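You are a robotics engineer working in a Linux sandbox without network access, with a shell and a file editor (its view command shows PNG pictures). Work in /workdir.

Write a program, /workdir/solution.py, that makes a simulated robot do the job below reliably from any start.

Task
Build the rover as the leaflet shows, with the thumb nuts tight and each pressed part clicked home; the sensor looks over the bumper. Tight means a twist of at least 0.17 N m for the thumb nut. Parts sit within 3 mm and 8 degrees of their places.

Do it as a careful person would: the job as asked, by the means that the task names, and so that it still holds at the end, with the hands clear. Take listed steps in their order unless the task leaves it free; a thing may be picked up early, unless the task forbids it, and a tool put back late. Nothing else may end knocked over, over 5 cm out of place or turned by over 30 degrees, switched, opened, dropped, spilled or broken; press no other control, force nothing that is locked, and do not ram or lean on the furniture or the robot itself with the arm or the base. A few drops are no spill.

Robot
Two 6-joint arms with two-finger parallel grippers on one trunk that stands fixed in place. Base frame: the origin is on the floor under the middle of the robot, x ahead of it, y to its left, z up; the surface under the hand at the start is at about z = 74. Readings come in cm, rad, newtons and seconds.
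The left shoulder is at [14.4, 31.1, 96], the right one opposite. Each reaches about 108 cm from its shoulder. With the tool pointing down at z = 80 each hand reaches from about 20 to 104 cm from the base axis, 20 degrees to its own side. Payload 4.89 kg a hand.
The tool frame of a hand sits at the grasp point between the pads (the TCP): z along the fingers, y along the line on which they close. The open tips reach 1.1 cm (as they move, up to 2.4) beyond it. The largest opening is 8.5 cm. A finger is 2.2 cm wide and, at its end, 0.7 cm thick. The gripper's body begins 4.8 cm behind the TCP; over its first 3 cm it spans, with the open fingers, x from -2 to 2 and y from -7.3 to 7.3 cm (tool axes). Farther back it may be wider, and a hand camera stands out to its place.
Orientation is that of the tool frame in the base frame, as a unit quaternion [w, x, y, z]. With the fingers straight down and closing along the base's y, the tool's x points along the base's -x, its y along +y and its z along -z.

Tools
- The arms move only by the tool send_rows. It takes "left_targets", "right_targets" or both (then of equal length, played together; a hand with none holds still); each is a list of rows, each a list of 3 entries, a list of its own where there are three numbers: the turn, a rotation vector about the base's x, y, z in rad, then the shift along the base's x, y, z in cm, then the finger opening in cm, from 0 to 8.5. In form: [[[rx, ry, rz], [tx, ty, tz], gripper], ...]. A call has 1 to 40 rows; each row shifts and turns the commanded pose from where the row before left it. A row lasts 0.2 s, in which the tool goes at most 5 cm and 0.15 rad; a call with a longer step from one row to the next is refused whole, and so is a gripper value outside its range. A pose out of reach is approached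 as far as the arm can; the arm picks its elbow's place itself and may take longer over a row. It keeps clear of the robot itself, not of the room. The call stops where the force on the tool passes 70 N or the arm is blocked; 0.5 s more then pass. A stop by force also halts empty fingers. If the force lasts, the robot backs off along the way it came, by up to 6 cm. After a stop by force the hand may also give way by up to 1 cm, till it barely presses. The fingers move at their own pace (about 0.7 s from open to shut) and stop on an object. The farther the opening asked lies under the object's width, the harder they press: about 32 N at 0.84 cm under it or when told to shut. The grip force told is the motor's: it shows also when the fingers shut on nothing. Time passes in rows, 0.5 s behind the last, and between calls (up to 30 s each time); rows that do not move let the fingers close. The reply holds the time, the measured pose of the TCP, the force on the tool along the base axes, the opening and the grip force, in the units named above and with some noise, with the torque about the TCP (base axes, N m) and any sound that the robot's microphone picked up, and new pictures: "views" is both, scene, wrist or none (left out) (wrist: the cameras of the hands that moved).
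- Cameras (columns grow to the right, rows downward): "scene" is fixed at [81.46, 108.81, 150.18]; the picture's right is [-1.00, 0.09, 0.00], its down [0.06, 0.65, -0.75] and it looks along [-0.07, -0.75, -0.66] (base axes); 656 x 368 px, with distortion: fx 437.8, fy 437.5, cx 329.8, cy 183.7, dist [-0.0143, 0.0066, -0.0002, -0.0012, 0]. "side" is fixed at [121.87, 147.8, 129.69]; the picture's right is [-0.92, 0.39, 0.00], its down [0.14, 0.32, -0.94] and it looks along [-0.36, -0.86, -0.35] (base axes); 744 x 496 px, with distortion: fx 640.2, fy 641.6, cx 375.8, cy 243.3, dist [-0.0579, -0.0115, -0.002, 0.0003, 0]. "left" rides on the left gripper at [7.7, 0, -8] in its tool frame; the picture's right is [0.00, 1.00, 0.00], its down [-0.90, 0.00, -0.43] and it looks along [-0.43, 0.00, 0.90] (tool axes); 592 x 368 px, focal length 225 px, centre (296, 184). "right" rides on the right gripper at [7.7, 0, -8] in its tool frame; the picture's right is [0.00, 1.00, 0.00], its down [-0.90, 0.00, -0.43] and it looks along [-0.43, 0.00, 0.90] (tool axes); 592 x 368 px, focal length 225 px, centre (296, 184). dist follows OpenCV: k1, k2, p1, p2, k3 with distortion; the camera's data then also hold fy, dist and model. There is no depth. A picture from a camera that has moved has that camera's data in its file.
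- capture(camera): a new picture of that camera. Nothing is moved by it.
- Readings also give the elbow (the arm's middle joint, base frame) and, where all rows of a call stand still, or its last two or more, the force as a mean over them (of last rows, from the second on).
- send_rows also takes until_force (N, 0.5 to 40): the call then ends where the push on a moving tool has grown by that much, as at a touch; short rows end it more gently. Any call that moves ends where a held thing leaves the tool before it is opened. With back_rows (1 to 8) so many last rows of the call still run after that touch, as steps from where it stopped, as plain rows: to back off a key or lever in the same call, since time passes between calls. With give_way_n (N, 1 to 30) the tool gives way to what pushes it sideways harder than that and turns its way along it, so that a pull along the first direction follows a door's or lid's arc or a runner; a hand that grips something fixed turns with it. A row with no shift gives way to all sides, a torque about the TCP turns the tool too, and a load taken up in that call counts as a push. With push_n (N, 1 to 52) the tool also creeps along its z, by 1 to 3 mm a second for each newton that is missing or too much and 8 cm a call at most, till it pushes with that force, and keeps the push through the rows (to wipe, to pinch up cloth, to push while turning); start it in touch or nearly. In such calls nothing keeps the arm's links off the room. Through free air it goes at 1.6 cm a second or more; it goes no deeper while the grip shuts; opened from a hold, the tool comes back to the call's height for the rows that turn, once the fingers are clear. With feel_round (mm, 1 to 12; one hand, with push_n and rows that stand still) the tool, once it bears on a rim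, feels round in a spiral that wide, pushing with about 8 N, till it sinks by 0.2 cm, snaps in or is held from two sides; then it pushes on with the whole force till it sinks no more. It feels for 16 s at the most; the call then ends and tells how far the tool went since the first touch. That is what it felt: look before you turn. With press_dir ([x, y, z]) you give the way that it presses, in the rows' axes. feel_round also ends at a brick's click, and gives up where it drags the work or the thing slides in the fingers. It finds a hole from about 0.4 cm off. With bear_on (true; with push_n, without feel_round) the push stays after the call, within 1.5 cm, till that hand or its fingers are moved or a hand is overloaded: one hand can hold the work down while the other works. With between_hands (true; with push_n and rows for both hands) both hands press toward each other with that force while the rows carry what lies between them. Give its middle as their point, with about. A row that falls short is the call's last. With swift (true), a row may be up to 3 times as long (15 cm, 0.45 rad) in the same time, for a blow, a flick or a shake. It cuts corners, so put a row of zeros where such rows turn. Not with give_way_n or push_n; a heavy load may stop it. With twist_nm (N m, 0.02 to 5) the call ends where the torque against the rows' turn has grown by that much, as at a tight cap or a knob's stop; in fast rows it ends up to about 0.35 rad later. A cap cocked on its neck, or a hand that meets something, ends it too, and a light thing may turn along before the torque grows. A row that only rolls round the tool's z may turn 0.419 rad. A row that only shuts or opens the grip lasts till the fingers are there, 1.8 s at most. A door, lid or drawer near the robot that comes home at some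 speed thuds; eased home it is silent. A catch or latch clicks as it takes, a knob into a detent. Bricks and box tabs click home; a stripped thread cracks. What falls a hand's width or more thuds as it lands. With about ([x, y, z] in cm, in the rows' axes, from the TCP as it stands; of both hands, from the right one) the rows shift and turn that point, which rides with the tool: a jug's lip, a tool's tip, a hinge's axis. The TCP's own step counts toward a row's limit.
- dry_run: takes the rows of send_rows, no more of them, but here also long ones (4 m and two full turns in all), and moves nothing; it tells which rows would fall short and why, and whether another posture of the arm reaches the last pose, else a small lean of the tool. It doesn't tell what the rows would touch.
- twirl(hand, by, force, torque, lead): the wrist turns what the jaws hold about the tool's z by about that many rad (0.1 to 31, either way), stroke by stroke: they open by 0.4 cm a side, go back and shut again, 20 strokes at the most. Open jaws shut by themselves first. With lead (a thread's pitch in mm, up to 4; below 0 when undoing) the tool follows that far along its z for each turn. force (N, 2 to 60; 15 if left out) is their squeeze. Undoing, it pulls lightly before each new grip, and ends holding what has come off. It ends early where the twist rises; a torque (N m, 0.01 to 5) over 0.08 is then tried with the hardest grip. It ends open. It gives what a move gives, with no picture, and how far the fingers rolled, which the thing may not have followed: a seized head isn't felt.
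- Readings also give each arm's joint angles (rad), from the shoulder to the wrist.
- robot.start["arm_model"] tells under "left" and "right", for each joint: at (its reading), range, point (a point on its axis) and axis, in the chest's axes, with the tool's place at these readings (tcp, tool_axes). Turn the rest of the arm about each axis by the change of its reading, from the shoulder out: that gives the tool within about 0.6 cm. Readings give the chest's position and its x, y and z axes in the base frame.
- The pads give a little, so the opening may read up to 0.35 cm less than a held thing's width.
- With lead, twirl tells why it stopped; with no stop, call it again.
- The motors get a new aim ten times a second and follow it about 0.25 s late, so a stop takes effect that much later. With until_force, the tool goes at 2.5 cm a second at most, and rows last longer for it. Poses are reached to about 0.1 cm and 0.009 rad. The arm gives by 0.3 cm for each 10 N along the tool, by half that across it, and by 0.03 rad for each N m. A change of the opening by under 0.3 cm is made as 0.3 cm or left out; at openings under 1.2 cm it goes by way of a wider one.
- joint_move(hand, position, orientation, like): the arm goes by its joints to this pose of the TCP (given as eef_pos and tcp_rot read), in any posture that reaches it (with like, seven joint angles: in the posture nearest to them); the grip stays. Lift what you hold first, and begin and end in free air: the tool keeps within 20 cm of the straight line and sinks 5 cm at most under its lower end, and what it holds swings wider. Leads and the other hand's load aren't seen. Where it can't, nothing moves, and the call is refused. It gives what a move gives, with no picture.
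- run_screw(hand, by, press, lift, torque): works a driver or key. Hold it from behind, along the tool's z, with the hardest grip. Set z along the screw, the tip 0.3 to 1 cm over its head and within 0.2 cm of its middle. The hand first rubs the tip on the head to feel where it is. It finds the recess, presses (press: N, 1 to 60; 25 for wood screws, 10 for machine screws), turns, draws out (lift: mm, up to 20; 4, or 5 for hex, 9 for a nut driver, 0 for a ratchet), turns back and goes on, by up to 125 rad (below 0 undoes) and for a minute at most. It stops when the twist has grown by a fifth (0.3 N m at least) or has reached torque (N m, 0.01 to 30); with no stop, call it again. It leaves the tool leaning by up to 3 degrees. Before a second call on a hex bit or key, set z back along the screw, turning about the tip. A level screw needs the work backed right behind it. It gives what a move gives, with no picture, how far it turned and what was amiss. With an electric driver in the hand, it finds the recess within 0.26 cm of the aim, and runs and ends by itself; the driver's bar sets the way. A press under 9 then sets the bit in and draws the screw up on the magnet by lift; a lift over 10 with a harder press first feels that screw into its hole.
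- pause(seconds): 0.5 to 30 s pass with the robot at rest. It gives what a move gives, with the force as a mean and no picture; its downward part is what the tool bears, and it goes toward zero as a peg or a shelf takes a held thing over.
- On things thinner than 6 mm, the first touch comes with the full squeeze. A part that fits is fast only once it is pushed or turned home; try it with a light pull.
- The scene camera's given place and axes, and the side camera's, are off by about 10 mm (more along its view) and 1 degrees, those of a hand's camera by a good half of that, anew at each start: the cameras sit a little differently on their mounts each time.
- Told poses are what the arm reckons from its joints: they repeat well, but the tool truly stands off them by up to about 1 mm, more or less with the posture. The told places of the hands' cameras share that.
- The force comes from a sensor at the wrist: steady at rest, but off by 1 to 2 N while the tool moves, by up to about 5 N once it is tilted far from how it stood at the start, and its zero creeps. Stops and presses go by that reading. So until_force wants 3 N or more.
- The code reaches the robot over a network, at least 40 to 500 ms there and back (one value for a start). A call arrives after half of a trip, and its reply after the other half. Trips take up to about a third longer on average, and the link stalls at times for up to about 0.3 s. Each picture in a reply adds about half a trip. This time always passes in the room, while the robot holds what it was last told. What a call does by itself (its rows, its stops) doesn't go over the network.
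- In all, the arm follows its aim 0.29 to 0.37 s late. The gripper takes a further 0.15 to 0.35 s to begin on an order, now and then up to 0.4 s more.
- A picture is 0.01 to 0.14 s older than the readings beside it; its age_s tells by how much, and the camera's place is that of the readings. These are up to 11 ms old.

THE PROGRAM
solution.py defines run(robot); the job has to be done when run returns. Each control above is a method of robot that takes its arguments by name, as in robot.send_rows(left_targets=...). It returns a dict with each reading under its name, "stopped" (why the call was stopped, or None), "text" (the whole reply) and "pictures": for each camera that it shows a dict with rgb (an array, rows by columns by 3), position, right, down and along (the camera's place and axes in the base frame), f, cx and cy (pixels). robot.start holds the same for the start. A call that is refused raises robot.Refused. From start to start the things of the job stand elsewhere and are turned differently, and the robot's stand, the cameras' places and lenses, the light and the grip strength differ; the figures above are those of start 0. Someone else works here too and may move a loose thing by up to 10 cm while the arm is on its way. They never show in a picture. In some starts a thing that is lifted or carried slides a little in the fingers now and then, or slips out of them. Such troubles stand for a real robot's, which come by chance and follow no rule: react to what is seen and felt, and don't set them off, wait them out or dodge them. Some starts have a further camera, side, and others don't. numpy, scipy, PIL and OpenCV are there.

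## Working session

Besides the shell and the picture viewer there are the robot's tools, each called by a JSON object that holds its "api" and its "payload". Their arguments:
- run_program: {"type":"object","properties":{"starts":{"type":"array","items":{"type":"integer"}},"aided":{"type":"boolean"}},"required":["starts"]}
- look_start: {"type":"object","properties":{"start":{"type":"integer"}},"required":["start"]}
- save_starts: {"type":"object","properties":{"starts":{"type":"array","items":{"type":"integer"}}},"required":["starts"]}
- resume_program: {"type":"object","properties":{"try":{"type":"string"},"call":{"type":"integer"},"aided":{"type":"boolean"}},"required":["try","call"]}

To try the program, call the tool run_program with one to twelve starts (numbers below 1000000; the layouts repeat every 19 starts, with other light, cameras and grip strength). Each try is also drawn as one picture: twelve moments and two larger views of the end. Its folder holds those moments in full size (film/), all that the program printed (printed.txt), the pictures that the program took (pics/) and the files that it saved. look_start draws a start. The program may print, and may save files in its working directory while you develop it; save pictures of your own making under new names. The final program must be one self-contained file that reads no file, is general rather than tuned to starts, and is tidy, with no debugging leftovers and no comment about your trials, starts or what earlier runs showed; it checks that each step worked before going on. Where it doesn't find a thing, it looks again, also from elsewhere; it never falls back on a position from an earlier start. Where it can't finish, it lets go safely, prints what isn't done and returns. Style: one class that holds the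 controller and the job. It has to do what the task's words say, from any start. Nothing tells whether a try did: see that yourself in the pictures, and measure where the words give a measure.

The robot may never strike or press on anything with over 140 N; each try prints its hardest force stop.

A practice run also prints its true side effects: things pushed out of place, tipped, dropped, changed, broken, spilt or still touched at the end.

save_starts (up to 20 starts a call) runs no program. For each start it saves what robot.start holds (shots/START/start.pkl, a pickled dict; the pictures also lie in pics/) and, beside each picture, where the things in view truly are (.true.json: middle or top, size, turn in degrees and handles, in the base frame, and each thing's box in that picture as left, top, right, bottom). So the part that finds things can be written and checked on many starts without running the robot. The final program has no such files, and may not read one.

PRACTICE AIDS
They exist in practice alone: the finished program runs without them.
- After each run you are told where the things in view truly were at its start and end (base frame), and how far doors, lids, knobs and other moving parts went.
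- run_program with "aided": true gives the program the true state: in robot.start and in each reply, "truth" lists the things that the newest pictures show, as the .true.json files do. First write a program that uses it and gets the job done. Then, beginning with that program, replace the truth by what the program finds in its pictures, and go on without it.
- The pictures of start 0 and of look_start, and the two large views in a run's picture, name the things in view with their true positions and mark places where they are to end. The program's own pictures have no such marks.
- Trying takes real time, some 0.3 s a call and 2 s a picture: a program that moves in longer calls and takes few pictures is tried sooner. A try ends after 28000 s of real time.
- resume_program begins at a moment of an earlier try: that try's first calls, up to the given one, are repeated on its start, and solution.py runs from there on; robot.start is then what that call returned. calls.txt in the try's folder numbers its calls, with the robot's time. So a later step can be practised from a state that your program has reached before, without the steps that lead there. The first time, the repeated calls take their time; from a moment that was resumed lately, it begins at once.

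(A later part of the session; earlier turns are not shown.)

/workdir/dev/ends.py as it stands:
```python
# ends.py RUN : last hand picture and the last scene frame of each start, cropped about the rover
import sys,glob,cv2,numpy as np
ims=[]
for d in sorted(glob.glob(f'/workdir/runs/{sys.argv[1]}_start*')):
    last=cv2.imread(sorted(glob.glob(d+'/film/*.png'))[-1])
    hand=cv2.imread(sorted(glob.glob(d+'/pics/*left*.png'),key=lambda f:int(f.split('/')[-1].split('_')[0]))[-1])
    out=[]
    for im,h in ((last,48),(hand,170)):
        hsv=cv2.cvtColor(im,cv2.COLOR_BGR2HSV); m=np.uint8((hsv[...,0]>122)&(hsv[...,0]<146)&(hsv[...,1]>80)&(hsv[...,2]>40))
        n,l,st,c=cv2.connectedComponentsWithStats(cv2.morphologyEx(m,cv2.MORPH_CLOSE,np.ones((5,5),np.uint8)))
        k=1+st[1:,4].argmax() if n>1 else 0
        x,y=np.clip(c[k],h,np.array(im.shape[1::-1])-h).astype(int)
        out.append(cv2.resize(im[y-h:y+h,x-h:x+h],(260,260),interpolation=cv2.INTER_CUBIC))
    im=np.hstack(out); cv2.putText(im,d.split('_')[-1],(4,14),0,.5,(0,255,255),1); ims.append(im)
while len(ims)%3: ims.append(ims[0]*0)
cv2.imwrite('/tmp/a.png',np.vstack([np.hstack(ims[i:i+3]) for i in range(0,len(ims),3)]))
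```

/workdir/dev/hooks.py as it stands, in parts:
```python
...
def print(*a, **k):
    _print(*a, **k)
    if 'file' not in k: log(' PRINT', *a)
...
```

{"api": "run_program", "payload": {"starts": [272,273,274,275,276,277,278,279,280,281,282,283]}}

```text
start 272: the program ran to its end; ended at 1414 s after 576 calls; force stops 0; side effects: none; picture: runs/044_start272/film.png
truly, at the start (base frame, cm): rover chassis middle [83.0, 30.6, 77.4], turned -158.0 degrees; gear motor middle [92.3, 42.7, 75.2], turned 48.0 degrees; gear motor middle [102.0, 34.4, 75.2], turned 71.0 degrees; rover battery middle [102.9, 62.3, 75.1], turned -144.0 degrees; spacer middle [65.1, 22.5, 75.8], turned -126.0 degrees; spacer middle [57.1, 28.7, 75.8], turned -121.0 degrees; spacer middle [67.8, 25.4, 75.8], turned -165.0 degrees; rover deck middle [75.8, 7.2, 76.3], turned -158.0 degrees; motor clip middle [97.5, 46.2, 75.5], turned -135.0 degrees; rover wheel middle [110.6, 52.9, 77.6], turned -64.0 degrees; motor clip middle [86.3, 49.3, 75.5], turned -161.0 degrees; rover wheel middle [105.4, 50.8, 77.6], turned -64.0 degrees; bumper middle [89.4, 59.7, 75.1], turned -130.0 degrees; thumb nut middle [52.6, 18.8, 74.6], turned -129.0 degrees; thumb nut middle [60.1, 20.6, 74.6], turned -131.0 degrees; thumb nut middle [41.7, 9.3, 74.6], turned -105.0 degrees
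truly, at the end (base frame, cm): rover chassis middle [82.7, 30.6, 77.4], turned -159.0 degrees; gear motor middle [86.3, 32.4, 76.8], turned 18.0 degrees; gear motor middle [78.8, 29.5, 76.8], turned 24.0 degrees; rover battery middle [84.3, 26.6, 76.5], turned 21.0 degrees; spacer middle [76.7, 33.6, 77.2], turned 149.0 degrees; spacer middle [85.3, 36.9, 77.2], turned 165.0 degrees; spacer middle [85.4, 23.3, 77.2], turned 129.0 degrees; rover deck middle [83.2, 29.3, 79.8], turned -159.0 degrees; motor clip middle [78.3, 29.4, 77.0], turned -160.0 degrees; rover wheel middle [89.2, 33.5, 76.8], turned -69.0 degrees; motor clip middle [86.8, 32.6, 77.0], turned -159.0 degrees; rover wheel middle [75.9, 28.4, 76.8], turned -69.0 degrees; bumper middle [79.9, 38.0, 76.6], turned -159.0 degrees; thumb nut middle [76.6, 33.6, 80.0], turned -142.0 degrees; thumb nut middle [85.5, 23.3, 80.0], turned -153.0 degrees; thumb nut middle [85.2, 36.9, 80.0], turned -101.0 degrees
The rover is built.

start 273: the program ran to its end; ended at 1497 s after 575 calls; force stops 0; side effects: none; picture: runs/044_start273/film.png
truly, at the start (base frame, cm): rover chassis middle [80.8, 26.9, 77.4], turned -123.0 degrees; gear motor middle [96.7, 44.7, 75.2], turned 24.0 degrees; gear motor middle [100.0, 34.1, 75.2], turned 16.0 degrees; rover battery middle [96.1, 57.1, 75.1], turned -128.0 degrees; spacer middle [69.9, 39.0, 75.8], turned -129.0 degrees; spacer middle [63.2, 35.0, 75.8], turned -148.0 degrees; spacer middle [58.5, 28.4, 75.8], turned -133.0 degrees; rover deck middle [67.9, 14.7, 76.3], turned -143.0 degrees; motor clip middle [83.2, 46.9, 75.5], turned -128.0 degrees; rover wheel middle [110.7, 56.5, 77.6], turned -28.0 degrees; motor clip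 middle [75.0, 44.8, 75.5], turned -147.0 degrees; rover wheel middle [107.8, 51.7, 77.6], turned -28.0 degrees; bumper middle [88.9, 58.0, 75.1], turned -141.0 degrees; thumb nut middle [51.4, 20.2, 74.6], turned -107.0 degrees; thumb nut middle [47.6, 13.8, 74.6], turned -130.0 degrees; thumb nut middle [47.6, -0.7, 74.6], turned -101.0 degrees
truly, at the end (base frame, cm): rover chassis middle [80.0, 27.1, 77.4], turned -124.0 degrees; gear motor middle [82.0, 30.6, 76.8], turned 53.0 degrees; gear motor middle [77.5, 23.9, 76.8], turned 59.0 degrees; rover battery middle [83.6, 24.7, 76.5], turned -124.0 degrees; spacer middle [86.5, 22.7, 77.2], turned -170.0 degrees; spacer middle [73.3, 26.0, 77.2], turned 176.0 degrees; spacer middle [78.5, 33.7, 77.2], turned -175.0 degrees; rover deck middle [81.1, 26.3, 79.8], turned -124.0 degrees; motor clip middle [77.2, 23.5, 77.0], turned -123.0 degrees; rover wheel middle [83.8, 33.2, 76.8], turned -34.0 degrees; motor clip middle [82.3, 31.0, 77.0], turned -124.0 degrees; rover wheel middle [75.8, 21.3, 76.8], turned 146.0 degrees; bumper middle [73.5, 31.5, 76.6], turned -124.0 degrees; thumb nut middle [73.4, 26.0, 80.0], turned -132.0 degrees; thumb nut middle [78.5, 33.6, 80.0], turned -149.0 degrees; thumb nut middle [86.6, 22.7, 80.0], turned -104.0 degrees
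The rover is built.

start 274: the program ran to its end; ended at 1486 s after 562 calls; force stops 0; side effects: none; picture: runs/044_start274/film.png
truly, at the start (base frame, cm): rover chassis middle [85.5, 32.0, 77.4], turned -161.0 degrees; gear motor middle [96.9, 43.3, 75.2], turned 48.0 degrees; gear motor middle [104.1, 38.1, 75.2], turned 32.0 degrees; rover battery middle [103.7, 61.9, 75.1], turned -168.0 degrees; spacer middle [70.6, 37.1, 75.8], turned -140.0 degrees; spacer middle [65.4, 37.3, 75.8], turned -152.0 degrees; spacer middle [55.2, 25.2, 75.8], turned -132.0 degrees; rover deck middle [67.6, 19.6, 76.3], turned -151.0 degrees; motor clip middle [82.3, 51.4, 75.5], turned -159.0 degrees; rover wheel middle [110.4, 52.2, 77.6], turned -39.0 degrees; motor clip middle [90.9, 51.2, 75.5], turned -133.0 degrees; rover wheel middle [106.7, 48.0, 77.6], turned -39.0 degrees; bumper middle [94.6, 63.6, 75.1], turned -118.0 degrees; thumb nut middle [48.9, 21.0, 74.6], turned -130.0 degrees; thumb nut middle [47.9, 15.1, 74.6], turned -134.0 degrees; thumb nut middle [43.3, 7.4, 74.6], turned -146.0 degrees
truly, at the end (base frame, cm): rover chassis middle [85.5, 32.4, 77.4], turned -162.0 degrees; gear motor middle [89.2, 34.0, 76.8], turned 15.0 degrees; gear motor middle [81.5, 31.5, 76.8], turned 22.0 degrees; rover battery middle [86.9, 28.4, 76.5], turned 18.0 degrees; spacer middle [87.9, 25.0, 77.2], turned 134.0 degrees; spacer middle [79.6, 35.7, 77.2], turned 126.0 degrees; spacer middle [88.3, 38.5, 77.2], turned 175.0 degrees; rover deck middle [85.9, 31.1, 79.8], turned -162.0 degrees; motor clip middle [89.7, 34.1, 77.0], turned -162.0 degrees; rover wheel middle [92.2, 35.0, 76.8], turned -72.0 degrees; motor clip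 middle [81.1, 31.3, 77.0], turned -162.0 degrees; rover wheel middle [78.6, 30.6, 76.8], turned 108.0 degrees; bumper middle [83.0, 39.9, 76.6], turned -162.0 degrees; thumb nut middle [88.3, 38.5, 80.0], turned -149.0 degrees; thumb nut middle [79.6, 35.7, 80.0], turned -141.0 degrees; thumb nut middle [87.9, 25.0, 80.0], turned -125.0 degrees
Setback: the fingers missed the motor.
The rover is built.

start 275: the program ran to its end; ended at 1463 s after 629 calls; force stops 0; side effects: none; picture: runs/044_start275/film.png
truly, at the start (base frame, cm): rover chassis middle [83.1, 27.1, 77.4], turned -153.0 degrees; gear motor middle [97.7, 32.4, 75.2], turned 19.0 degrees; gear motor middle [102.4, 42.5, 75.2], turned 59.0 degrees; rover battery middle [100.8, 59.2, 75.1], turned -160.0 degrees; spacer middle [64.8, 32.0, 75.8], turned -155.0 degrees; spacer middle [62.7, 24.0, 75.8], turned -118.0 degrees; spacer middle [54.9, 24.7, 75.8], turned -125.0 degrees; rover deck middle [69.0, 14.1, 76.3], turned -126.0 degrees; motor clip middle [94.9, 48.0, 75.5], turned -122.0 degrees; rover wheel middle [112.4, 55.2, 77.6], turned -32.0 degrees; motor clip middle [87.4, 49.9, 75.5], turned -138.0 degrees; rover wheel middle [109.1, 50.6, 77.6], turned -32.0 degrees; bumper middle [84.0, 55.3, 75.1], turned -126.0 degrees; thumb nut middle [51.3, 18.5, 74.6], turned -157.0 degrees; thumb nut middle [57.4, 18.9, 74.6], turned -145.0 degrees; thumb nut middle [43.4, 7.9, 74.6], turned -154.0 degrees
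truly, at the end (base frame, cm): rover chassis middle [83.3, 27.3, 77.4], turned -154.0 degrees; gear motor middle [86.8, 29.3, 76.8], turned 26.0 degrees; gear motor middle [79.5, 25.9, 76.8], turned 26.0 degrees; rover battery middle [85.2, 23.4, 76.5], turned -154.0 degrees; spacer middle [86.6, 20.3, 77.2], turned 143.0 degrees; spacer middle [77.0, 29.8, 77.2], turned -159.0 degrees; spacer middle [85.2, 33.8, 77.2], turned 173.0 degrees; rover deck middle [83.8, 26.0, 79.8], turned -154.0 degrees; motor clip middle [79.0, 25.6, 77.0], turned -154.0 degrees; rover wheel middle [89.6, 30.7, 76.8], turned -64.0 degrees; motor clip middle [87.2, 29.5, 77.0], turned -155.0 degrees; rover wheel middle [76.7, 24.5, 76.8], turned 115.0 degrees; bumper middle [79.8, 34.4, 76.6], turned -154.0 degrees; thumb nut middle [77.0, 29.7, 80.0], turned 177.0 degrees; thumb nut middle [86.7, 20.2, 80.0], turned -172.0 degrees; thumb nut middle [85.2, 33.7, 80.0], turned -148.0 degrees
Setback: the fingers missed the motor.
The rover is built.

start 276: the program ran to its end; ended at 1368 s after 548 calls; force stops 0; side effects: none; picture: runs/044_start276/film.png
truly, at the start (base frame, cm): rover chassis middle [80.9, 32.3, 77.4], turned -148.0 degrees; gear motor middle [91.9, 40.2, 75.2], turned 64.0 degrees; gear motor middle [103.9, 37.1, 75.2], turned 81.0 degrees; rover battery middle [102.5, 59.7, 75.1], turned -117.0 degrees; spacer middle [63.9, 36.6, 75.8], turned -148.0 degrees; spacer middle [60.6, 33.4, 75.8], turned -129.0 degrees; spacer middle [59.2, 25.8, 75.8], turned -127.0 degrees; rover deck middle [69.1, 18.7, 76.3], turned -132.0 degrees; motor clip middle [92.2, 51.3, 75.5], turned -122.0 degrees; rover wheel middle [112.7, 51.4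, 77.6], turned -65.0 degrees; motor clip middle [85.7, 50.4, 75.5], turned -147.0 degrees; rover wheel middle [107.5, 49.3, 77.6], turned -65.0 degrees; bumper middle [93.9, 61.1, 75.1], turned -133.0 degrees; thumb nut middle [53.0, 19.4, 74.6], turned -129.0 degrees; thumb nut middle [48.4, 12.3, 74.6], turned -132.0 degrees; thumb nut middle [46.8, 17.9, 74.6], turned -153.0 degrees
truly, at the end (base frame, cm): rover chassis middle [81.4, 32.4, 77.4], turned -148.0 degrees; gear motor middle [84.6, 34.8, 76.8], turned 32.0 degrees; gear motor middle [77.8, 30.6, 76.8], turned 35.0 degrees; rover battery middle [83.7, 28.8, 76.5], turned -148.0 degrees; spacer middle [85.5, 25.8, 77.2], turned 144.0 degrees; spacer middle [82.6, 39.0, 77.2], turned 168.0 degrees; spacer middle [74.9, 34.2, 77.2], turned 178.0 degrees; rover deck middle [82.1, 31.3, 79.8], turned -148.0 degrees; motor clip middle [77.3, 30.3, 77.0], turned -148.0 degrees; rover wheel middle [87.2, 36.5, 76.8], turned -58.0 degrees; motor clip middle [85.0, 35.0, 77.0], turned -148.0 degrees; rover wheel middle [75.1, 29.0, 76.8], turned -58.0 degrees; bumper middle [77.2, 39.1, 76.6], turned -148.0 degrees; thumb nut middle [85.5, 25.7, 80.0], turned -141.0 degrees; thumb nut middle [74.8, 34.2, 80.0], turned -138.0 degrees; thumb nut middle [82.7, 39.0, 80.0], turned -159.0 degrees
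Setback: the battery slipped out of the fingers.
The rover is built.

start 277: the program ran to its end; ended at 1446 s after 569 calls; force stops 0; side effects: none; picture: runs/044_start277/film.png
truly, at the start (base frame, cm): rover chassis middle [85.5, 29.2, 77.4], turned -141.0 degrees; gear motor middle [93.6, 42.5, 75.2], turned 70.0 degrees; gear motor middle [102.6, 34.0, 75.2], turned 38.0 degrees; rover battery middle [98.6, 56.9, 75.1], turned -146.0 degrees; spacer middle [63.3, 33.9, 75.8], turned -151.0 degrees; spacer middle [57.1, 28.1, 75.8], turned -116.0 degrees; spacer middle [53.7, 26.4, 75.8], turned -141.0 degrees; rover deck middle [68.8, 20.2, 76.3], turned -112.0 degrees; motor clip middle [84.5, 50.4, 75.5], turned -146.0 degrees; rover wheel middle [112.5, 54.4, 77.6], turned -62.0 degrees; motor clip middle [81.6, 44.8, 75.5], turned -156.0 degrees; rover wheel middle [107.5, 52.0, 77.6], turned -62.0 degrees; bumper middle [91.8, 57.6, 75.1], turned -134.0 degrees; thumb nut middle [49.8, 21.1, 74.6], turned -130.0 degrees; thumb nut middle [46.2, 17.6, 74.6], turned -133.0 degrees; thumb nut middle [43.8, 9.3, 74.6], turned -131.0 degrees
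truly, at the end (base frame, cm): rover chassis middle [85.4, 29.0, 77.4], turned -141.0 degrees; gear motor middle [88.4, 31.8, 76.8], turned 35.0 degrees; gear motor middle [82.1, 26.8, 76.8], turned 39.0 degrees; rover battery middle [88.1, 25.7, 76.5], turned -142.0 degrees; spacer middle [90.3, 22.9, 77.2], turned 148.0 degrees; spacer middle [78.7, 30.0, 77.2], turned -164.0 degrees; spacer middle [85.9, 35.7, 77.2], turned 150.0 degrees; rover deck middle [86.2, 27.9, 79.8], turned -141.0 degrees; motor clip middle [81.7, 26.5, 77.0], turned -142.0 degrees; rover wheel middle [90.8, 33.8, 76.8], turned -51.0 degrees; motor clip middle [88.7, 32.1, 77.0], turned -141.0 degrees; rover wheel middle [79.6, 24.8, 76.8], turned -51.0 degrees; bumper middle [80.5, 35.2, 76.6], turned -142.0 degrees; thumb nut middle [78.7, 30.0, 80.0], turned -159.0 degrees; thumb nut middle [85.9, 35.8, 80.0], turned -170.0 degrees; thumb nut middle [90.3, 22.9, 80.0], turned -142.0 degrees
Setback: the motor slipped out of the fingers.
The rover is built.

start 278: the program ran to its end; ended at 1336 s after 545 calls; force stops 0; side effects: none; picture: runs/044_start278/film.png
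truly, at the start (base frame, cm): rover chassis middle [79.8, 31.9, 77.4], turned -118.0 degrees; gear motor middle [97.1, 45.1, 75.2], turned 62.0 degrees; gear motor middle [103.8, 40.3, 75.2], turned 77.0 degrees; rover battery middle [100.9, 58.5, 75.1], turned -144.0 degrees; spacer middle [69.1, 27.2, 75.8], turned -136.0 degrees; spacer middle [64.4, 29.4, 75.8], turned -125.0 degrees; spacer middle [57.5, 23.7, 75.8], turned -173.0 degrees; rover deck middle [66.7, 16.3, 76.3], turned -133.0 degrees; motor clip middle [95.6, 37.6, 75.5], turned -142.0 degrees; rover wheel middle [111.5, 53.1, 77.6], turned -71.0 degrees; motor clip middle [89.4, 42.3, 75.5], turned -115.0 degrees; rover wheel middle [106.1, 51.6, 77.6], turned -71.0 degrees; bumper middle [84.2, 52.1, 75.1], turned -108.0 degrees; thumb nut middle [50.9, 20.6, 74.6], turned -142.0 degrees; thumb nut middle [45.3, 16.0, 74.6], turned -144.0 degrees; thumb nut middle [47.5, 11.4, 74.6], turned -136.0 degrees
truly, at the end (base frame, cm): rover chassis middle [79.5, 31.2, 77.4], turned -118.0 degrees; gear motor middle [81.2, 34.9, 76.8], turned 61.0 degrees; gear motor middle [77.3, 27.8, 76.8], turned 65.0 degrees; rover battery middle [83.4, 29.2, 76.5], turned -119.0 degrees; spacer middle [86.3, 27.4, 77.2], turned 137.0 degrees; spacer middle [72.9, 29.4, 77.2], turned -151.0 degrees; spacer middle [77.3, 37.6, 77.2], turned 160.0 degrees; rover deck middle [80.7, 30.5, 79.8], turned -118.0 degrees; motor clip middle [77.1, 27.4, 77.0], turned -118.0 degrees; rover wheel middle [82.6, 37.6, 76.8], turned -28.0 degrees; motor clip middle [81.3, 35.3, 77.0], turned -118.0 degrees; rover wheel middle [75.9, 25.1, 76.8], turned -28.0 degrees; bumper middle [72.6, 34.9, 76.6], turned -118.0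 degrees; thumb nut middle [73.0, 29.5, 80.0], turned -163.0 degrees; thumb nut middle [77.3, 37.6, 80.0], turned -148.0 degrees; thumb nut middle [86.4, 27.4, 80.0], turned -148.0 degrees
The rover is built.

start 279: the program ran to its end; ended at 1357 s after 541 calls; force stops 0; side effects: none; picture: runs/044_start279/film.png
truly, at the start (base frame, cm): rover chassis middle [83.0, 27.7, 77.4], turned -117.0 degrees; gear motor middle [101.1, 30.7, 75.2], turned 25.0 degrees; gear motor middle [94.6, 40.4, 75.2], turned 65.0 degrees; rover battery middle [101.0, 54.7, 75.1], turned -142.0 degrees; spacer middle [68.8, 33.1, 75.8], turned -112.0 degrees; spacer middle [60.7, 32.7, 75.8], turned -114.0 degrees; spacer middle [55.3, 24.9, 75.8], turned -134.0 degrees; rover deck middle [66.4, 17.5, 76.3], turned -151.0 degrees; motor clip middle [81.8, 51.1, 75.5], turned -165.0 degrees; rover wheel middle [111.1, 53.1, 77.6], turned -37.0 degrees; motor clip middle [82.2, 44.6, 75.5], turned -139.0 degrees; rover wheel middle [107.4, 48.8, 77.6], turned -37.0 degrees; bumper middle [91.3, 62.4, 75.1], turned -140.0 degrees; thumb nut middle [50.3, 19.3, 74.6], turned -122.0 degrees; thumb nut middle [45.6, 17.3, 74.6], turned -140.0 degrees; thumb nut middle [42.1, 4.3, 74.6], turned -154.0 degrees
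truly, at the end (base frame, cm): rover chassis middle [82.7, 27.8, 77.4], turned -116.0 degrees; gear motor middle [80.7, 24.3, 76.8], turned -113.0 degrees; gear motor middle [84.3, 31.6, 76.8], turned -119.0 degrees; rover battery middle [86.6, 26.0, 76.5], turned 63.0 degrees; spacer middle [89.8, 24.4, 77.2], turned -147.0 degrees; spacer middle [76.2, 25.9, 77.2], turned -147.0 degrees; spacer middle [80.3, 34.1, 77.2], turned -148.0 degrees; rover deck middle [83.9, 27.1, 79.8], turned -117.0 degrees; motor clip middle [80.4, 23.9, 77.0], turned -116.0 degrees; rover wheel middle [85.6, 34.4, 76.8], turned -26.0 degrees; motor clip middle [84.4, 32.0, 77.0], turned -116.0 degrees; rover wheel middle [79.3, 21.6, 76.8], turned 153.0 degrees; bumper middle [75.7, 31.3, 76.6], turned -116.0 degrees; thumb nut middle [76.3, 25.9, 80.0], turned -154.0 degrees; thumb nut middle [80.4, 34.1, 80.0], turned -155.0 degrees; thumb nut middle [89.8, 24.3, 80.0], turned -144.0 degrees
The rover is built.

start 280: the program ran to its end; ended at 1450 s after 559 calls; force stops 0; side effects: none; picture: runs/044_start280/film.png
truly, at the start (base frame, cm): rover chassis middle [85.9, 30.1, 77.4], turned -120.0 degrees; gear motor middle [96.9, 46.3, 75.2], turned 57.0 degrees; gear motor middle [102.2, 35.7, 75.2], turned 19.0 degrees; rover battery middle [102.2, 58.5, 75.1], turned -137.0 degrees; spacer middle [65.3, 34.9, 75.8], turned -122.0 degrees; spacer middle [60.0, 26.9, 75.8], turned -156.0 degrees; spacer middle [55.9, 28.7, 75.8], turned -144.0 degrees; rover deck middle [67.6, 17.3, 76.3], turned -107.0 degrees; motor clip middle [95.0, 38.1, 75.5], turned -157.0 degrees; rover wheel middle [111.7, 56.2, 77.6], turned -35.0 degrees;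 motor clip middle [91.2, 42.9, 75.5], turned -130.0 degrees; rover wheel middle [108.2, 51.8, 77.6], turned -35.0 degrees; bumper middle [90.5, 60.9, 75.1], turned -137.0 degrees; thumb nut middle [52.2, 20.0, 74.6], turned -157.0 degrees; thumb nut middle [47.1, 17.0, 74.6], turned -142.0 degrees; thumb nut middle [43.7, 8.8, 74.6], turned -132.0 degrees
truly, at the end (base frame, cm): rover chassis middle [85.6, 30.0, 77.4], turned -120.0 degrees; gear motor middle [87.3, 33.6, 76.8], turned 57.0 degrees; gear motor middle [83.3, 26.7, 76.8], turned 63.0 degrees; rover battery middle [89.3, 27.9, 76.5], turned 60.0 degrees; spacer middle [92.4, 26.2, 77.2], turned -164.0 degrees; spacer middle [79.0, 28.5, 77.2], turned -159.0 degrees; spacer middle [83.6, 36.5, 77.2], turned -172.0 degrees; rover deck middle [86.7, 29.4, 79.8], turned -120.0 degrees; motor clip middle [83.1, 26.3, 77.0], turned -119.0 degrees; rover wheel middle [88.9, 36.3, 76.8], turned -30.0 degrees; motor clip middle [87.5, 34.1, 77.0], turned -120.0 degrees; rover wheel middle [81.8, 24.0, 76.8], turned 150.0 degrees; bumper middle [78.8, 33.9, 76.6], turned -120.0 degrees; thumb nut middle [92.4, 26.1, 80.0], turned -174.0 degrees; thumb nut middle [83.6, 36.5, 80.0], turned -153.0 degrees; thumb nut middle [79.0, 28.5, 80.0], turned -136.0 degrees
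The rover is built.

start 281: the program ran to its end; ended at 1784 s after 621 calls; force stops 0; side effects: none; picture: runs/044_start281/film.png
truly, at the start (base frame, cm): rover chassis middle [82.7, 27.9, 77.4], turned -118.0 degrees; gear motor middle [90.4, 39.7, 75.2], turned 47.0 degrees; gear motor middle [101.6, 23.8, 75.2], turned 69.0 degrees; rover battery middle [101.1, 58.4, 75.1], turned -138.0 degrees; spacer middle [64.3, 35.3, 75.8], turned -138.0 degrees; spacer middle [55.7, 28.2, 75.8], turned -117.0 degrees; spacer middle [60.5, 32.3, 75.8], turned -151.0 degrees; rover deck middle [66.2, 15.7, 76.3], turned -131.0 degrees; motor clip middle [93.1, 48.3, 75.5], turned -134.0 degrees; rover wheel middle [108.7, 54.0, 77.6], turned -51.0 degrees; motor clip middle [98.7, 45.2, 75.5], turned -137.0 degrees; rover wheel middle [104.1, 50.7, 77.6], turned -51.0 degrees; bumper middle [84.7, 53.3, 75.1], turned -121.0 degrees; thumb nut middle [52.0, 16.8, 74.6], turned -136.0 degrees; thumb nut middle [46.1, 17.7, 74.6], turned -119.0 degrees; thumb nut middle [40.0, 7.9, 74.6], turned -167.0 degrees
truly, at the end (base frame, cm): rover chassis middle [83.2, 28.0, 77.4], turned -118.0 degrees; gear motor middle [84.8, 31.7, 76.8], turned 59.0 degrees; gear motor middle [81.0, 24.6, 76.8], turned 65.0 degrees; rover battery middle [87.0, 26.0, 76.5], turned 61.0 degrees; spacer middle [90.0, 24.3, 77.2], turned -176.0 degrees; spacer middle [81.0, 34.4, 77.2], turned -148.0 degrees; spacer middle [76.6, 26.3, 77.2], turned 174.0 degrees; rover deck middle [84.4, 27.3, 79.8], turned -118.0 degrees; motor clip middle [85.0, 32.1, 77.0], turned -118.0 degrees; rover wheel middle [86.2, 34.4, 76.8], turned -28.0 degrees; motor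 clip middle [80.7, 24.2, 77.0], turned -118.0 degrees; rover wheel middle [79.5, 21.8, 76.8], turned -28.0 degrees; bumper middle [76.2, 31.7, 76.6], turned -118.0 degrees; thumb nut middle [90.1, 24.3, 80.0], turned -139.0 degrees; thumb nut middle [81.0, 34.4, 80.0], turned -128.0 degrees; thumb nut middle [76.6, 26.3, 80.0], turned -169.0 degrees
Setback: the battery slipped out of the fingers.
The rover is built.

start 282: the program ran to its end; ended at 1646 s after 675 calls; force stops 0; side effects: none; picture: runs/044_start282/film.png
truly, at the start (base frame, cm): rover chassis middle [85.6, 29.7, 77.4], turned -121.0 degrees; gear motor middle [96.6, 42.9, 75.2], turned 57.0 degrees; gear motor middle [102.0, 35.5, 75.2], turned 48.0 degrees; rover battery middle [100.3, 59.8, 75.1], turned -99.0 degrees; spacer middle [65.0, 28.3, 75.8], turned -126.0 degrees; spacer middle [66.2, 36.2, 75.8], turned -148.0 degrees; spacer middle [55.7, 27.3, 75.8], turned -159.0 degrees; rover deck middle [70.7, 17.8, 76.3], turned -131.0 degrees; motor clip middle [95.4, 49.8, 75.5], turned -132.0 degrees; rover wheel middle [111.2, 56.1, 77.6], turned -19.0 degrees; motor clip middle [88.1, 43.3, 75.5], turned -158.0 degrees; rover wheel middle [109.0, 50.9, 77.6], turned -19.0 degrees; bumper middle [88.5, 55.6, 75.1], turned -136.0 degrees; thumb nut middle [50.1, 20.1, 74.6], turned -150.0 degrees; thumb nut middle [46.0, 15.2, 74.6], turned -118.0 degrees; thumb nut middle [42.7, 9.8, 74.6], turned -142.0 degrees
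truly, at the end (base frame, cm): rover chassis middle [85.5, 29.5, 77.4], turned -123.0 degrees; gear motor middle [87.4, 33.1, 76.8], turned 57.0 degrees; gear motor middle [83.0, 26.3, 76.8], turned 64.0 degrees; rover battery middle [89.2, 27.2, 76.5], turned -123.0 degrees; spacer middle [92.0, 25.2, 77.2], turned -138.0 degrees; spacer middle [78.8, 28.3, 77.2], turned 172.0 degrees; spacer middle [83.8, 36.0, 77.2], turned 169.0 degrees; rover deck middle [86.6, 28.7, 79.8], turned -123.0 degrees; motor clip middle [82.7, 25.9, 77.0], turned -123.0 degrees; rover wheel middle [89.1, 35.7, 76.8], turned -33.0 degrees; motor clip middle [87.6, 33.5, 77.0], turned -123.0 degrees; rover wheel middle [81.4, 23.6, 76.8], turned 150.0 degrees; bumper middle [78.8, 33.7, 76.6], turned -123.0 degrees; thumb nut middle [92.1, 25.3, 80.0], turned -174.0 degrees; thumb nut middle [83.8, 36.0, 80.0], turned -144.0 degrees; thumb nut middle [78.8, 28.3, 80.0], turned -152.0 degrees
Setback: the beacon slipped out of the fingers.
The rover is built.

start 283: the program ran to its end; ended at 1432 s after 567 calls; force stops 0; side effects: none; picture: runs/044_start283/film.png
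truly, at the start (base frame, cm): rover chassis middle [86.6, 28.3, 77.4], turned -168.0 degrees; gear motor middle [98.7, 45.3, 75.2], turned 41.0 degrees; gear motor middle [102.3, 40.6, 75.2], turned 20.0 degrees; rover battery middle [97.7, 56.3, 75.1], turned -152.0 degrees; spacer middle [69.0, 32.4, 75.8], turned -139.0 degrees; spacer middle [63.0, 31.6, 75.8], turned -105.0 degrees; spacer middle [54.2, 24.1, 75.8], turned -135.0 degrees; rover deck middle [69.1, 19.8, 76.3], turned -137.0 degrees; motor clip middle [91.9, 53.0, 75.5], turned -136.0 degrees; rover wheel middle [112.9, 54.5, 77.6], turned -66.0 degrees; motor clip middle [81.1, 45.1, 75.5], turned -125.0 degrees; rover wheel middle [107.7, 52.5, 77.6], turned -66.0 degrees; bumper middle [84.5, 54.2, 75.1], turned -150.0 degrees; thumb nut middle [50.5, 19.8, 74.6], turned -152.0 degrees; thumb nut middle [45.3, 16.1, 74.6], turned -137.0 degrees; thumb nut middle [41.7, 6.1, 74.6], turned -154.0 degrees
truly, at the end (base frame, cm): rover chassis middle [86.8, 28.5, 77.4], turned -169.0 degrees; gear motor middle [90.7, 29.6, 76.8], turned 11.0 degrees; gear motor middle [82.8, 28.0, 76.8], turned 15.0 degrees; rover battery middle [87.6, 24.2, 76.5], turned 11.0 degrees; spacer middle [88.3, 20.8, 77.2], turned 105.0 degrees; spacer middle [81.3, 32.5, 77.2], turned 166.0 degrees; spacer middle [90.4, 34.2, 77.2], turned 144.0 degrees; rover deck middle [87.0, 27.2, 79.8], turned -170.0 degrees; motor clip middle [82.3, 28.0, 77.0], turned -169.0 degrees; rover wheel middle [93.7, 30.2, 76.8], turned -79.0 degrees; motor clip middle [91.1, 29.7, 77.0], turned -169.0 degrees; rover wheel middle [79.7, 27.4, 76.8], turned 100.0 degrees; bumper middle [85.3, 36.2, 76.6], turned -169.0 degrees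; thumb nut middle [81.3, 32.5, 80.0], turned -180.0 degrees; thumb nut middle [90.4, 34.2, 80.0], turned -154.0 degrees; thumb nut middle [88.3, 20.8, 80.0], turned -161.0 degrees
The rover is built.
```

```bash
cd /workdir; python3 dev/ends.py 044; cmp solution.py runs/044_start283/solution.py && echo same
cat > /tmp/tr.py <<'E'
import numpy as np
# chassis x y yaw | motors | battery | spacers | deck | clips | wheels | bumper | nuts
D={
272:"82.7 30.6 -159|86.3 32.4 78.8 29.5|84.3 26.6|76.7 33.6 85.3 36.9 85.4 23.3|83.2 29.3|78.3 29.4 86.8 32.6|89.2 33.5 75.9 28.4|79.9 38.0|76.6 33.6 85.5 23.3 85.2 36.9",
273:"80.0 27.1 -124|82.0 30.6 77.5 23.9|83.6 24.7|86.5 22.7 73.3 26.0 78.5 33.7|81.1 26.3|77.2 23.5 82.3 31.0|83.8 33.2 75.8 21.3|73.5 31.5|73.4 26.0 78.5 33.6 86.6 22.7",
274:"85.5 32.4 -162|89.2 34.0 81.5 31.5|86.9 28.4|87.9 25.0 79.6 35.7 88.3 38.5|85.9 31.1|89.7 34.1 81.1 31.3|92.2 35.0 78.6 30.6|83.0 39.9|88.3 38.5 79.6 35.7 87.9 25.0",
275:"83.3 27.3 -154|86.8 29.3 79.5 25.9|85.2 23.4|86.6 20.3 77.0 29.8 85.2 33.8|83.8 26.0|79.0 25.6 87.2 29.5|89.6 30.7 76.7 24.5|79.8 34.4|77.0 29.7 86.7 20.2 85.2 33.7",
276:"81.4 32.4 -148|84.6 34.8 77.8 30.6|83.7 28.8|85.5 25.8 82.6 39.0 74.9 34.2|82.1 31.3|77.3 30.3 85.0 35.0|87.2 36.5 75.1 29.0|77.2 39.1|85.5 25.7 74.8 34.2 82.7 39.0",
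277:"85.4 29.0 -141|88.4 31.8 82.1 26.8|88.1 25.7|90.3 22.9 78.7 30.0 85.9 35.7|86.2 27.9|81.7 26.5 88.7 32.1|90.8 33.8 79.6 24.8|80.5 35.2|78.7 30.0 85.9 35.8 90.3 22.9",
278:"79.5 31.2 -118|81.2 34.9 77.3 27.8|83.4 29.2|86.3 27.4 72.9 29.4 77.3 37.6|80.7 30.5|77.1 27.4 81.3 35.3|82.6 37.6 75.9 25.1|72.6 34.9|73.0 29.5 77.3 37.6 86.4 27.4",
279:"82.7 27.8 -116|80.7 24.3 84.3 31.6|86.6 26.0|89.8 24.4 76.2 25.9 80.3 34.1|83.9 27.1|80.4 23.9 84.4 32.0|85.6 34.4 79.3 21.6|75.7 31.3|76.3 25.9 80.4 34.1 89.8 24.3",
280:"85.6 30.0 -120|87.3 33.6 83.3 26.7|89.3 27.9|92.4 26.2 79.0 28.5 83.6 36.5|86.7 29.4|83.1 26.3 87.5 34.1|88.9 36.3 81.8 24.0|78.8 33.9|92.4 26.1 83.6 36.5 79.0 28.5",
281:"83.2 28.0 -118|84.8 31.7 81.0 24.6|87.0 26.0|90.0 24.3 81.0 34.4 76.6 26.3|84.4 27.3|85.0 32.1 80.7 24.2|86.2 34.4 79.5 21.8|76.2 31.7|90.1 24.3 81.0 34.4 76.6 26.3",
282:"85.5 29.5 -123|87.4 33.1 83.0 26.3|89.2 27.2|92.0 25.2 78.8 28.3 83.8 36.0|86.6 28.7|82.7 25.9 87.6 33.5|89.1 35.7 81.4 23.6|78.8 33.7|92.1 25.3 83.8 36.0 78.8 28.3",
283:"86.8 28.5 -169|90.7 29.6 82.8 28.0|87.6 24.2|88.3 20.8 81.3 32.5 90.4 34.2|87.0 27.2|82.3 28.0 91.1 29.7|93.7 30.2 79.7 27.4|85.3 36.2|81.3 32.5 90.4 34.2 88.3 20.8"}
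N='motor battery spacer deck clip wheel bumper nut'.split(); R={n:[] for n in N}
for s,t in D.items():
    g=[np.array(x.split(),float) for x in t.split('|')]; a=np.radians(g[0][2]); M=np.array([[np.cos(a),-np.sin(a)],[np.sin(a),np.cos(a)]])
    for n,p in zip(N,g[1:]):
        q=(p.reshape(-1,2)-g[0][:2])@M; R[n].append(q[np.argsort(q[:,0])])
for n in N:
    A=np.array(R[n]); m=np.median(A,0); print(n,m.round(2).tolist(),'worst',np.linalg.norm(A-m,axis=2).max().round(2))
E
python3 /tmp/tr.py
```

```text
same
motor [[-4.02, -0.33], [4.03, -0.35]] worst 0.14
battery [[-0.04, 4.3]] worst 0.1
spacer [[-4.61, -4.95], [0.03, 7.79], [4.6, -4.97]] worst 0.14
deck [[0.05, 1.36]] worst 0.14
clip [[-4.5, -0.33], [4.53, -0.36]] worst 0.09
wheel [[-7.13, -0.34], [7.15, -0.35]] worst 0.13
bumper [[0.01, -7.9]] worst 0.12
nut [[-4.61, -4.94], [0.02, 7.84], [4.6, -4.97]] worst 0.12
```

View /tmp/a.png

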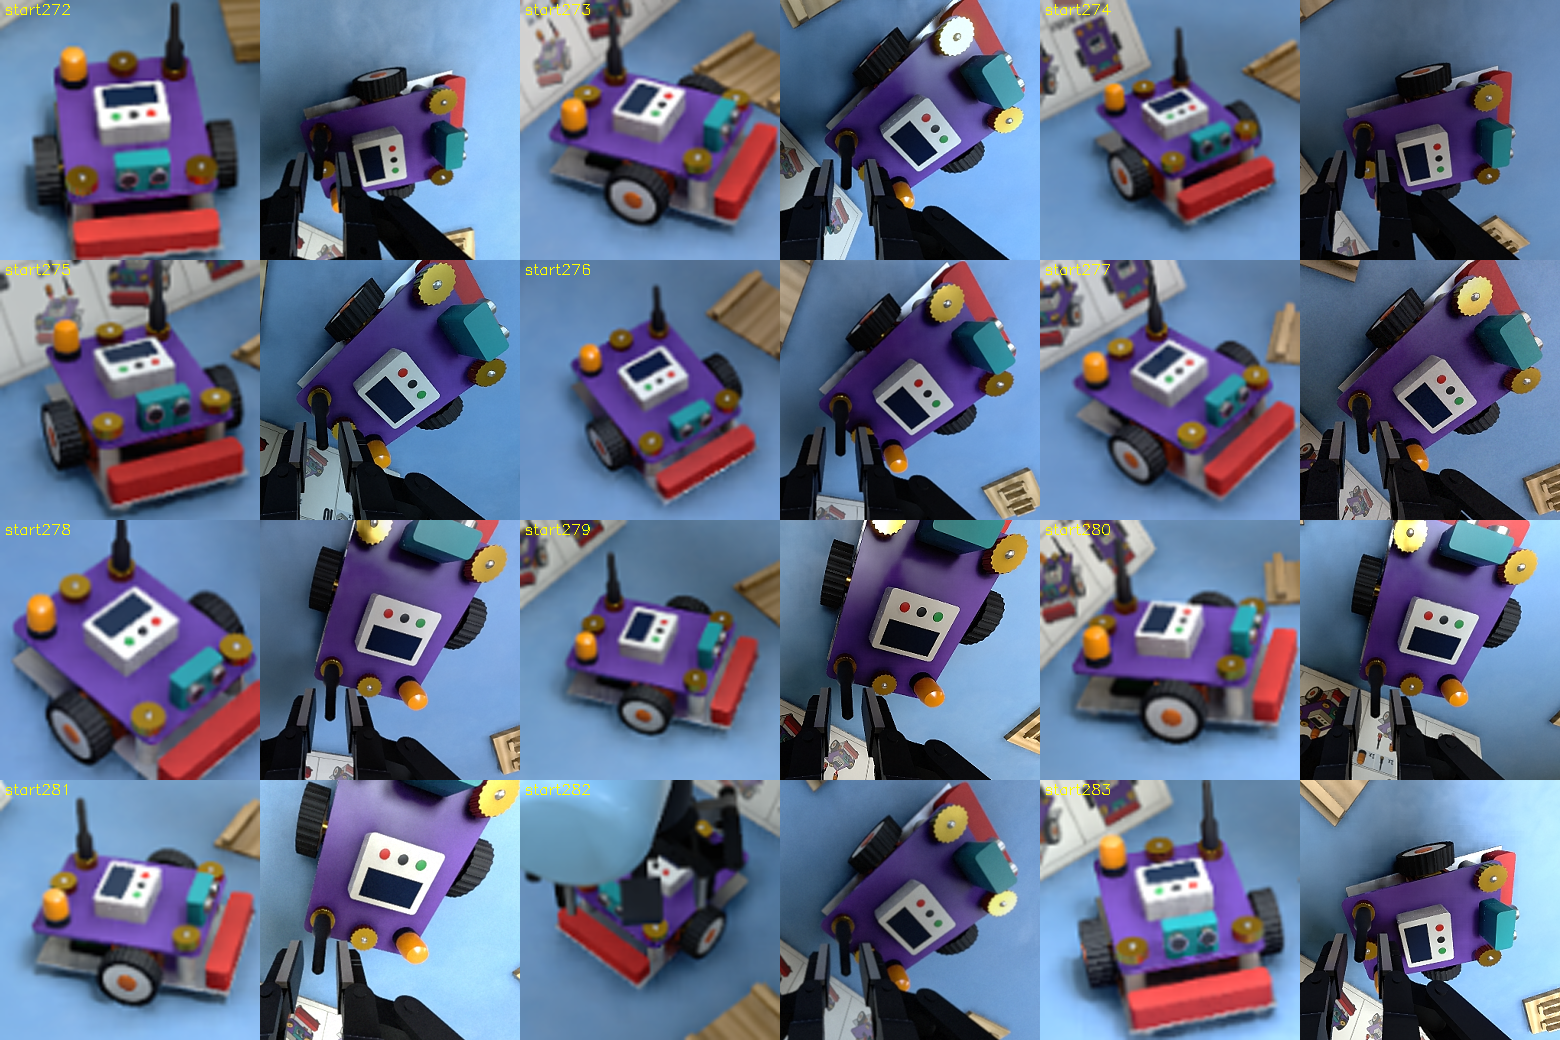

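View /workdir/runs/044_start282/film.png

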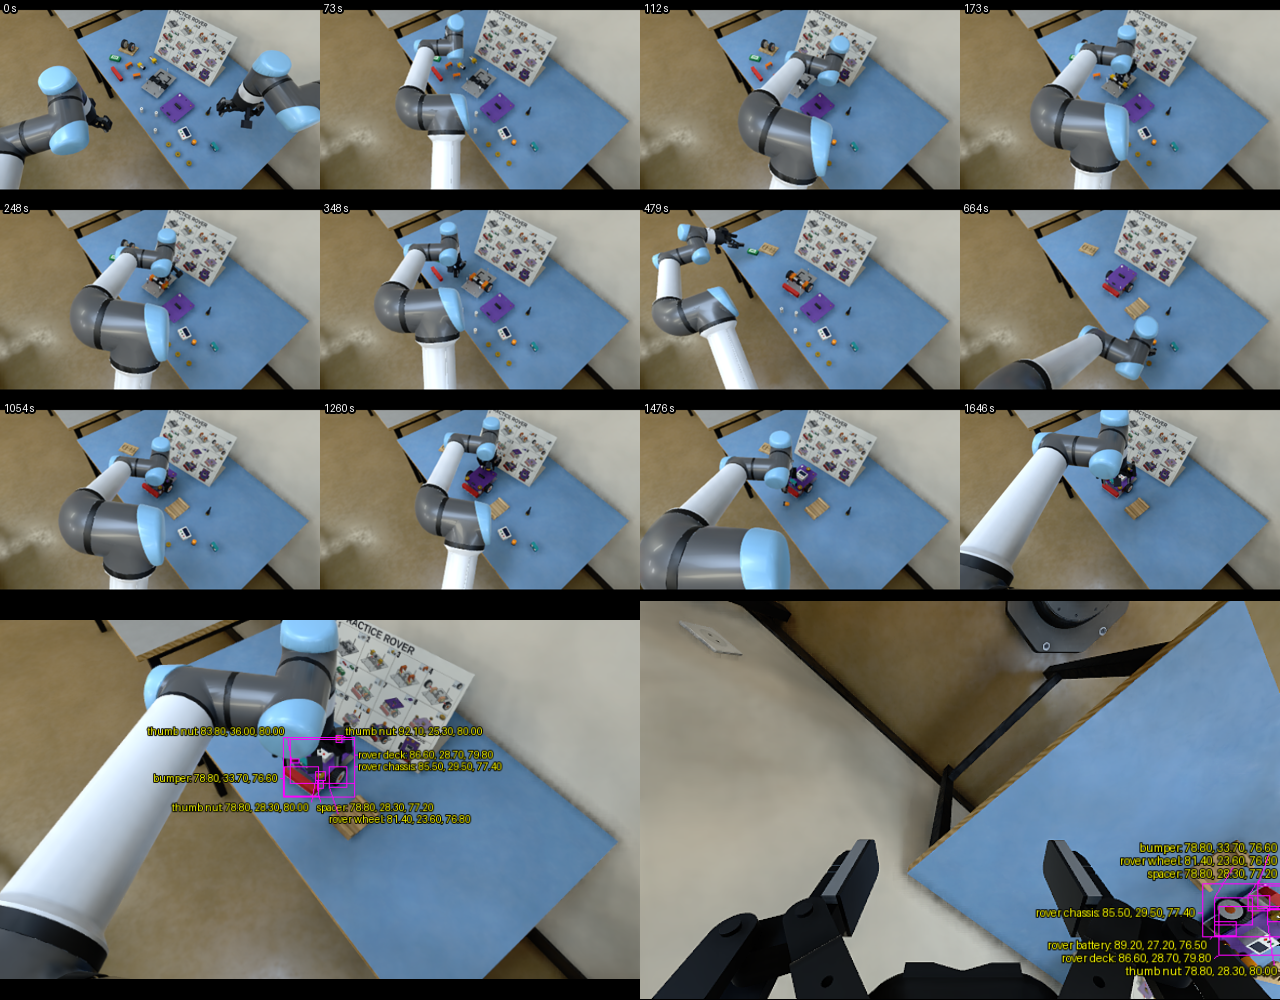

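```bash
cd /workdir; cat dev/ends.py; ls runs/044_start282/film; tail -5 runs/044_start282/calls.txt; cat runs/044_*/printed.txt | sort | uniq -c
```

```text
# ends.py RUN : last hand picture and the last scene frame of each start, cropped about the rover
import sys,glob,cv2,numpy as np
ims=[]
for d in sorted(glob.glob(f'/workdir/runs/{sys.argv[1]}_start*')):
    last=cv2.imread(sorted(glob.glob(d+'/film/*.png'))[-1])
    hand=cv2.imread(sorted(glob.glob(d+'/pics/*left*.png'),key=lambda f:int(f.split('/')[-1].split('_')[0]))[-1])
    out=[]
    for im,h in ((last,48),(hand,170)):
        hsv=cv2.cvtColor(im,cv2.COLOR_BGR2HSV); m=np.uint8((hsv[...,0]>122)&(hsv[...,0]<146)&(hsv[...,1]>80)&(hsv[...,2]>40))
        n,l,st,c=cv2.connectedComponentsWithStats(cv2.morphologyEx(m,cv2.MORPH_CLOSE,np.ones((5,5),np.uint8)))
        k=1+st[1:,4].argmax() if n>1 else 0
        x,y=np.clip(c[k],h,np.array(im.shape[1::-1])-h).astype(int)
        out.append(cv2.resize(im[y-h:y+h,x-h:x+h],(260,260),interpolation=cv2.INTER_CUBIC))
    im=np.hstack(out); cv2.putText(im,d.split('_')[-1],(4,14),0,.5,(0,255,255),1); ims.append(im)
while len(ims)%3: ims.append(ims[0]*0)
cv2.imwrite('/tmp/a.png',np.vstack([np.hstack(ims[i:i+3]) for i in range(0,len(ims),3)]))
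00_0s.png
01_73s.png
02_112s.png
03_173s.png
04_248s.png
05_348s.png
06_479s.png
07_664s.png
08_1054s.png
09_1260s.png
10_1476s.png
11_1646s.png
671 1636.1 s capture
672 1638.4 s send_rows
673 1641.2 s send_rows
674 1643.3 s send_rows
675 1645.5 s send_rows
      2 Setback: the battery slipped out of the fingers.
      1 Setback: the beacon slipped out of the fingers.
      2 Setback: the fingers missed the motor.
      1 Setback: the motor slipped out of the fingers.
     12 The rover is built.
```

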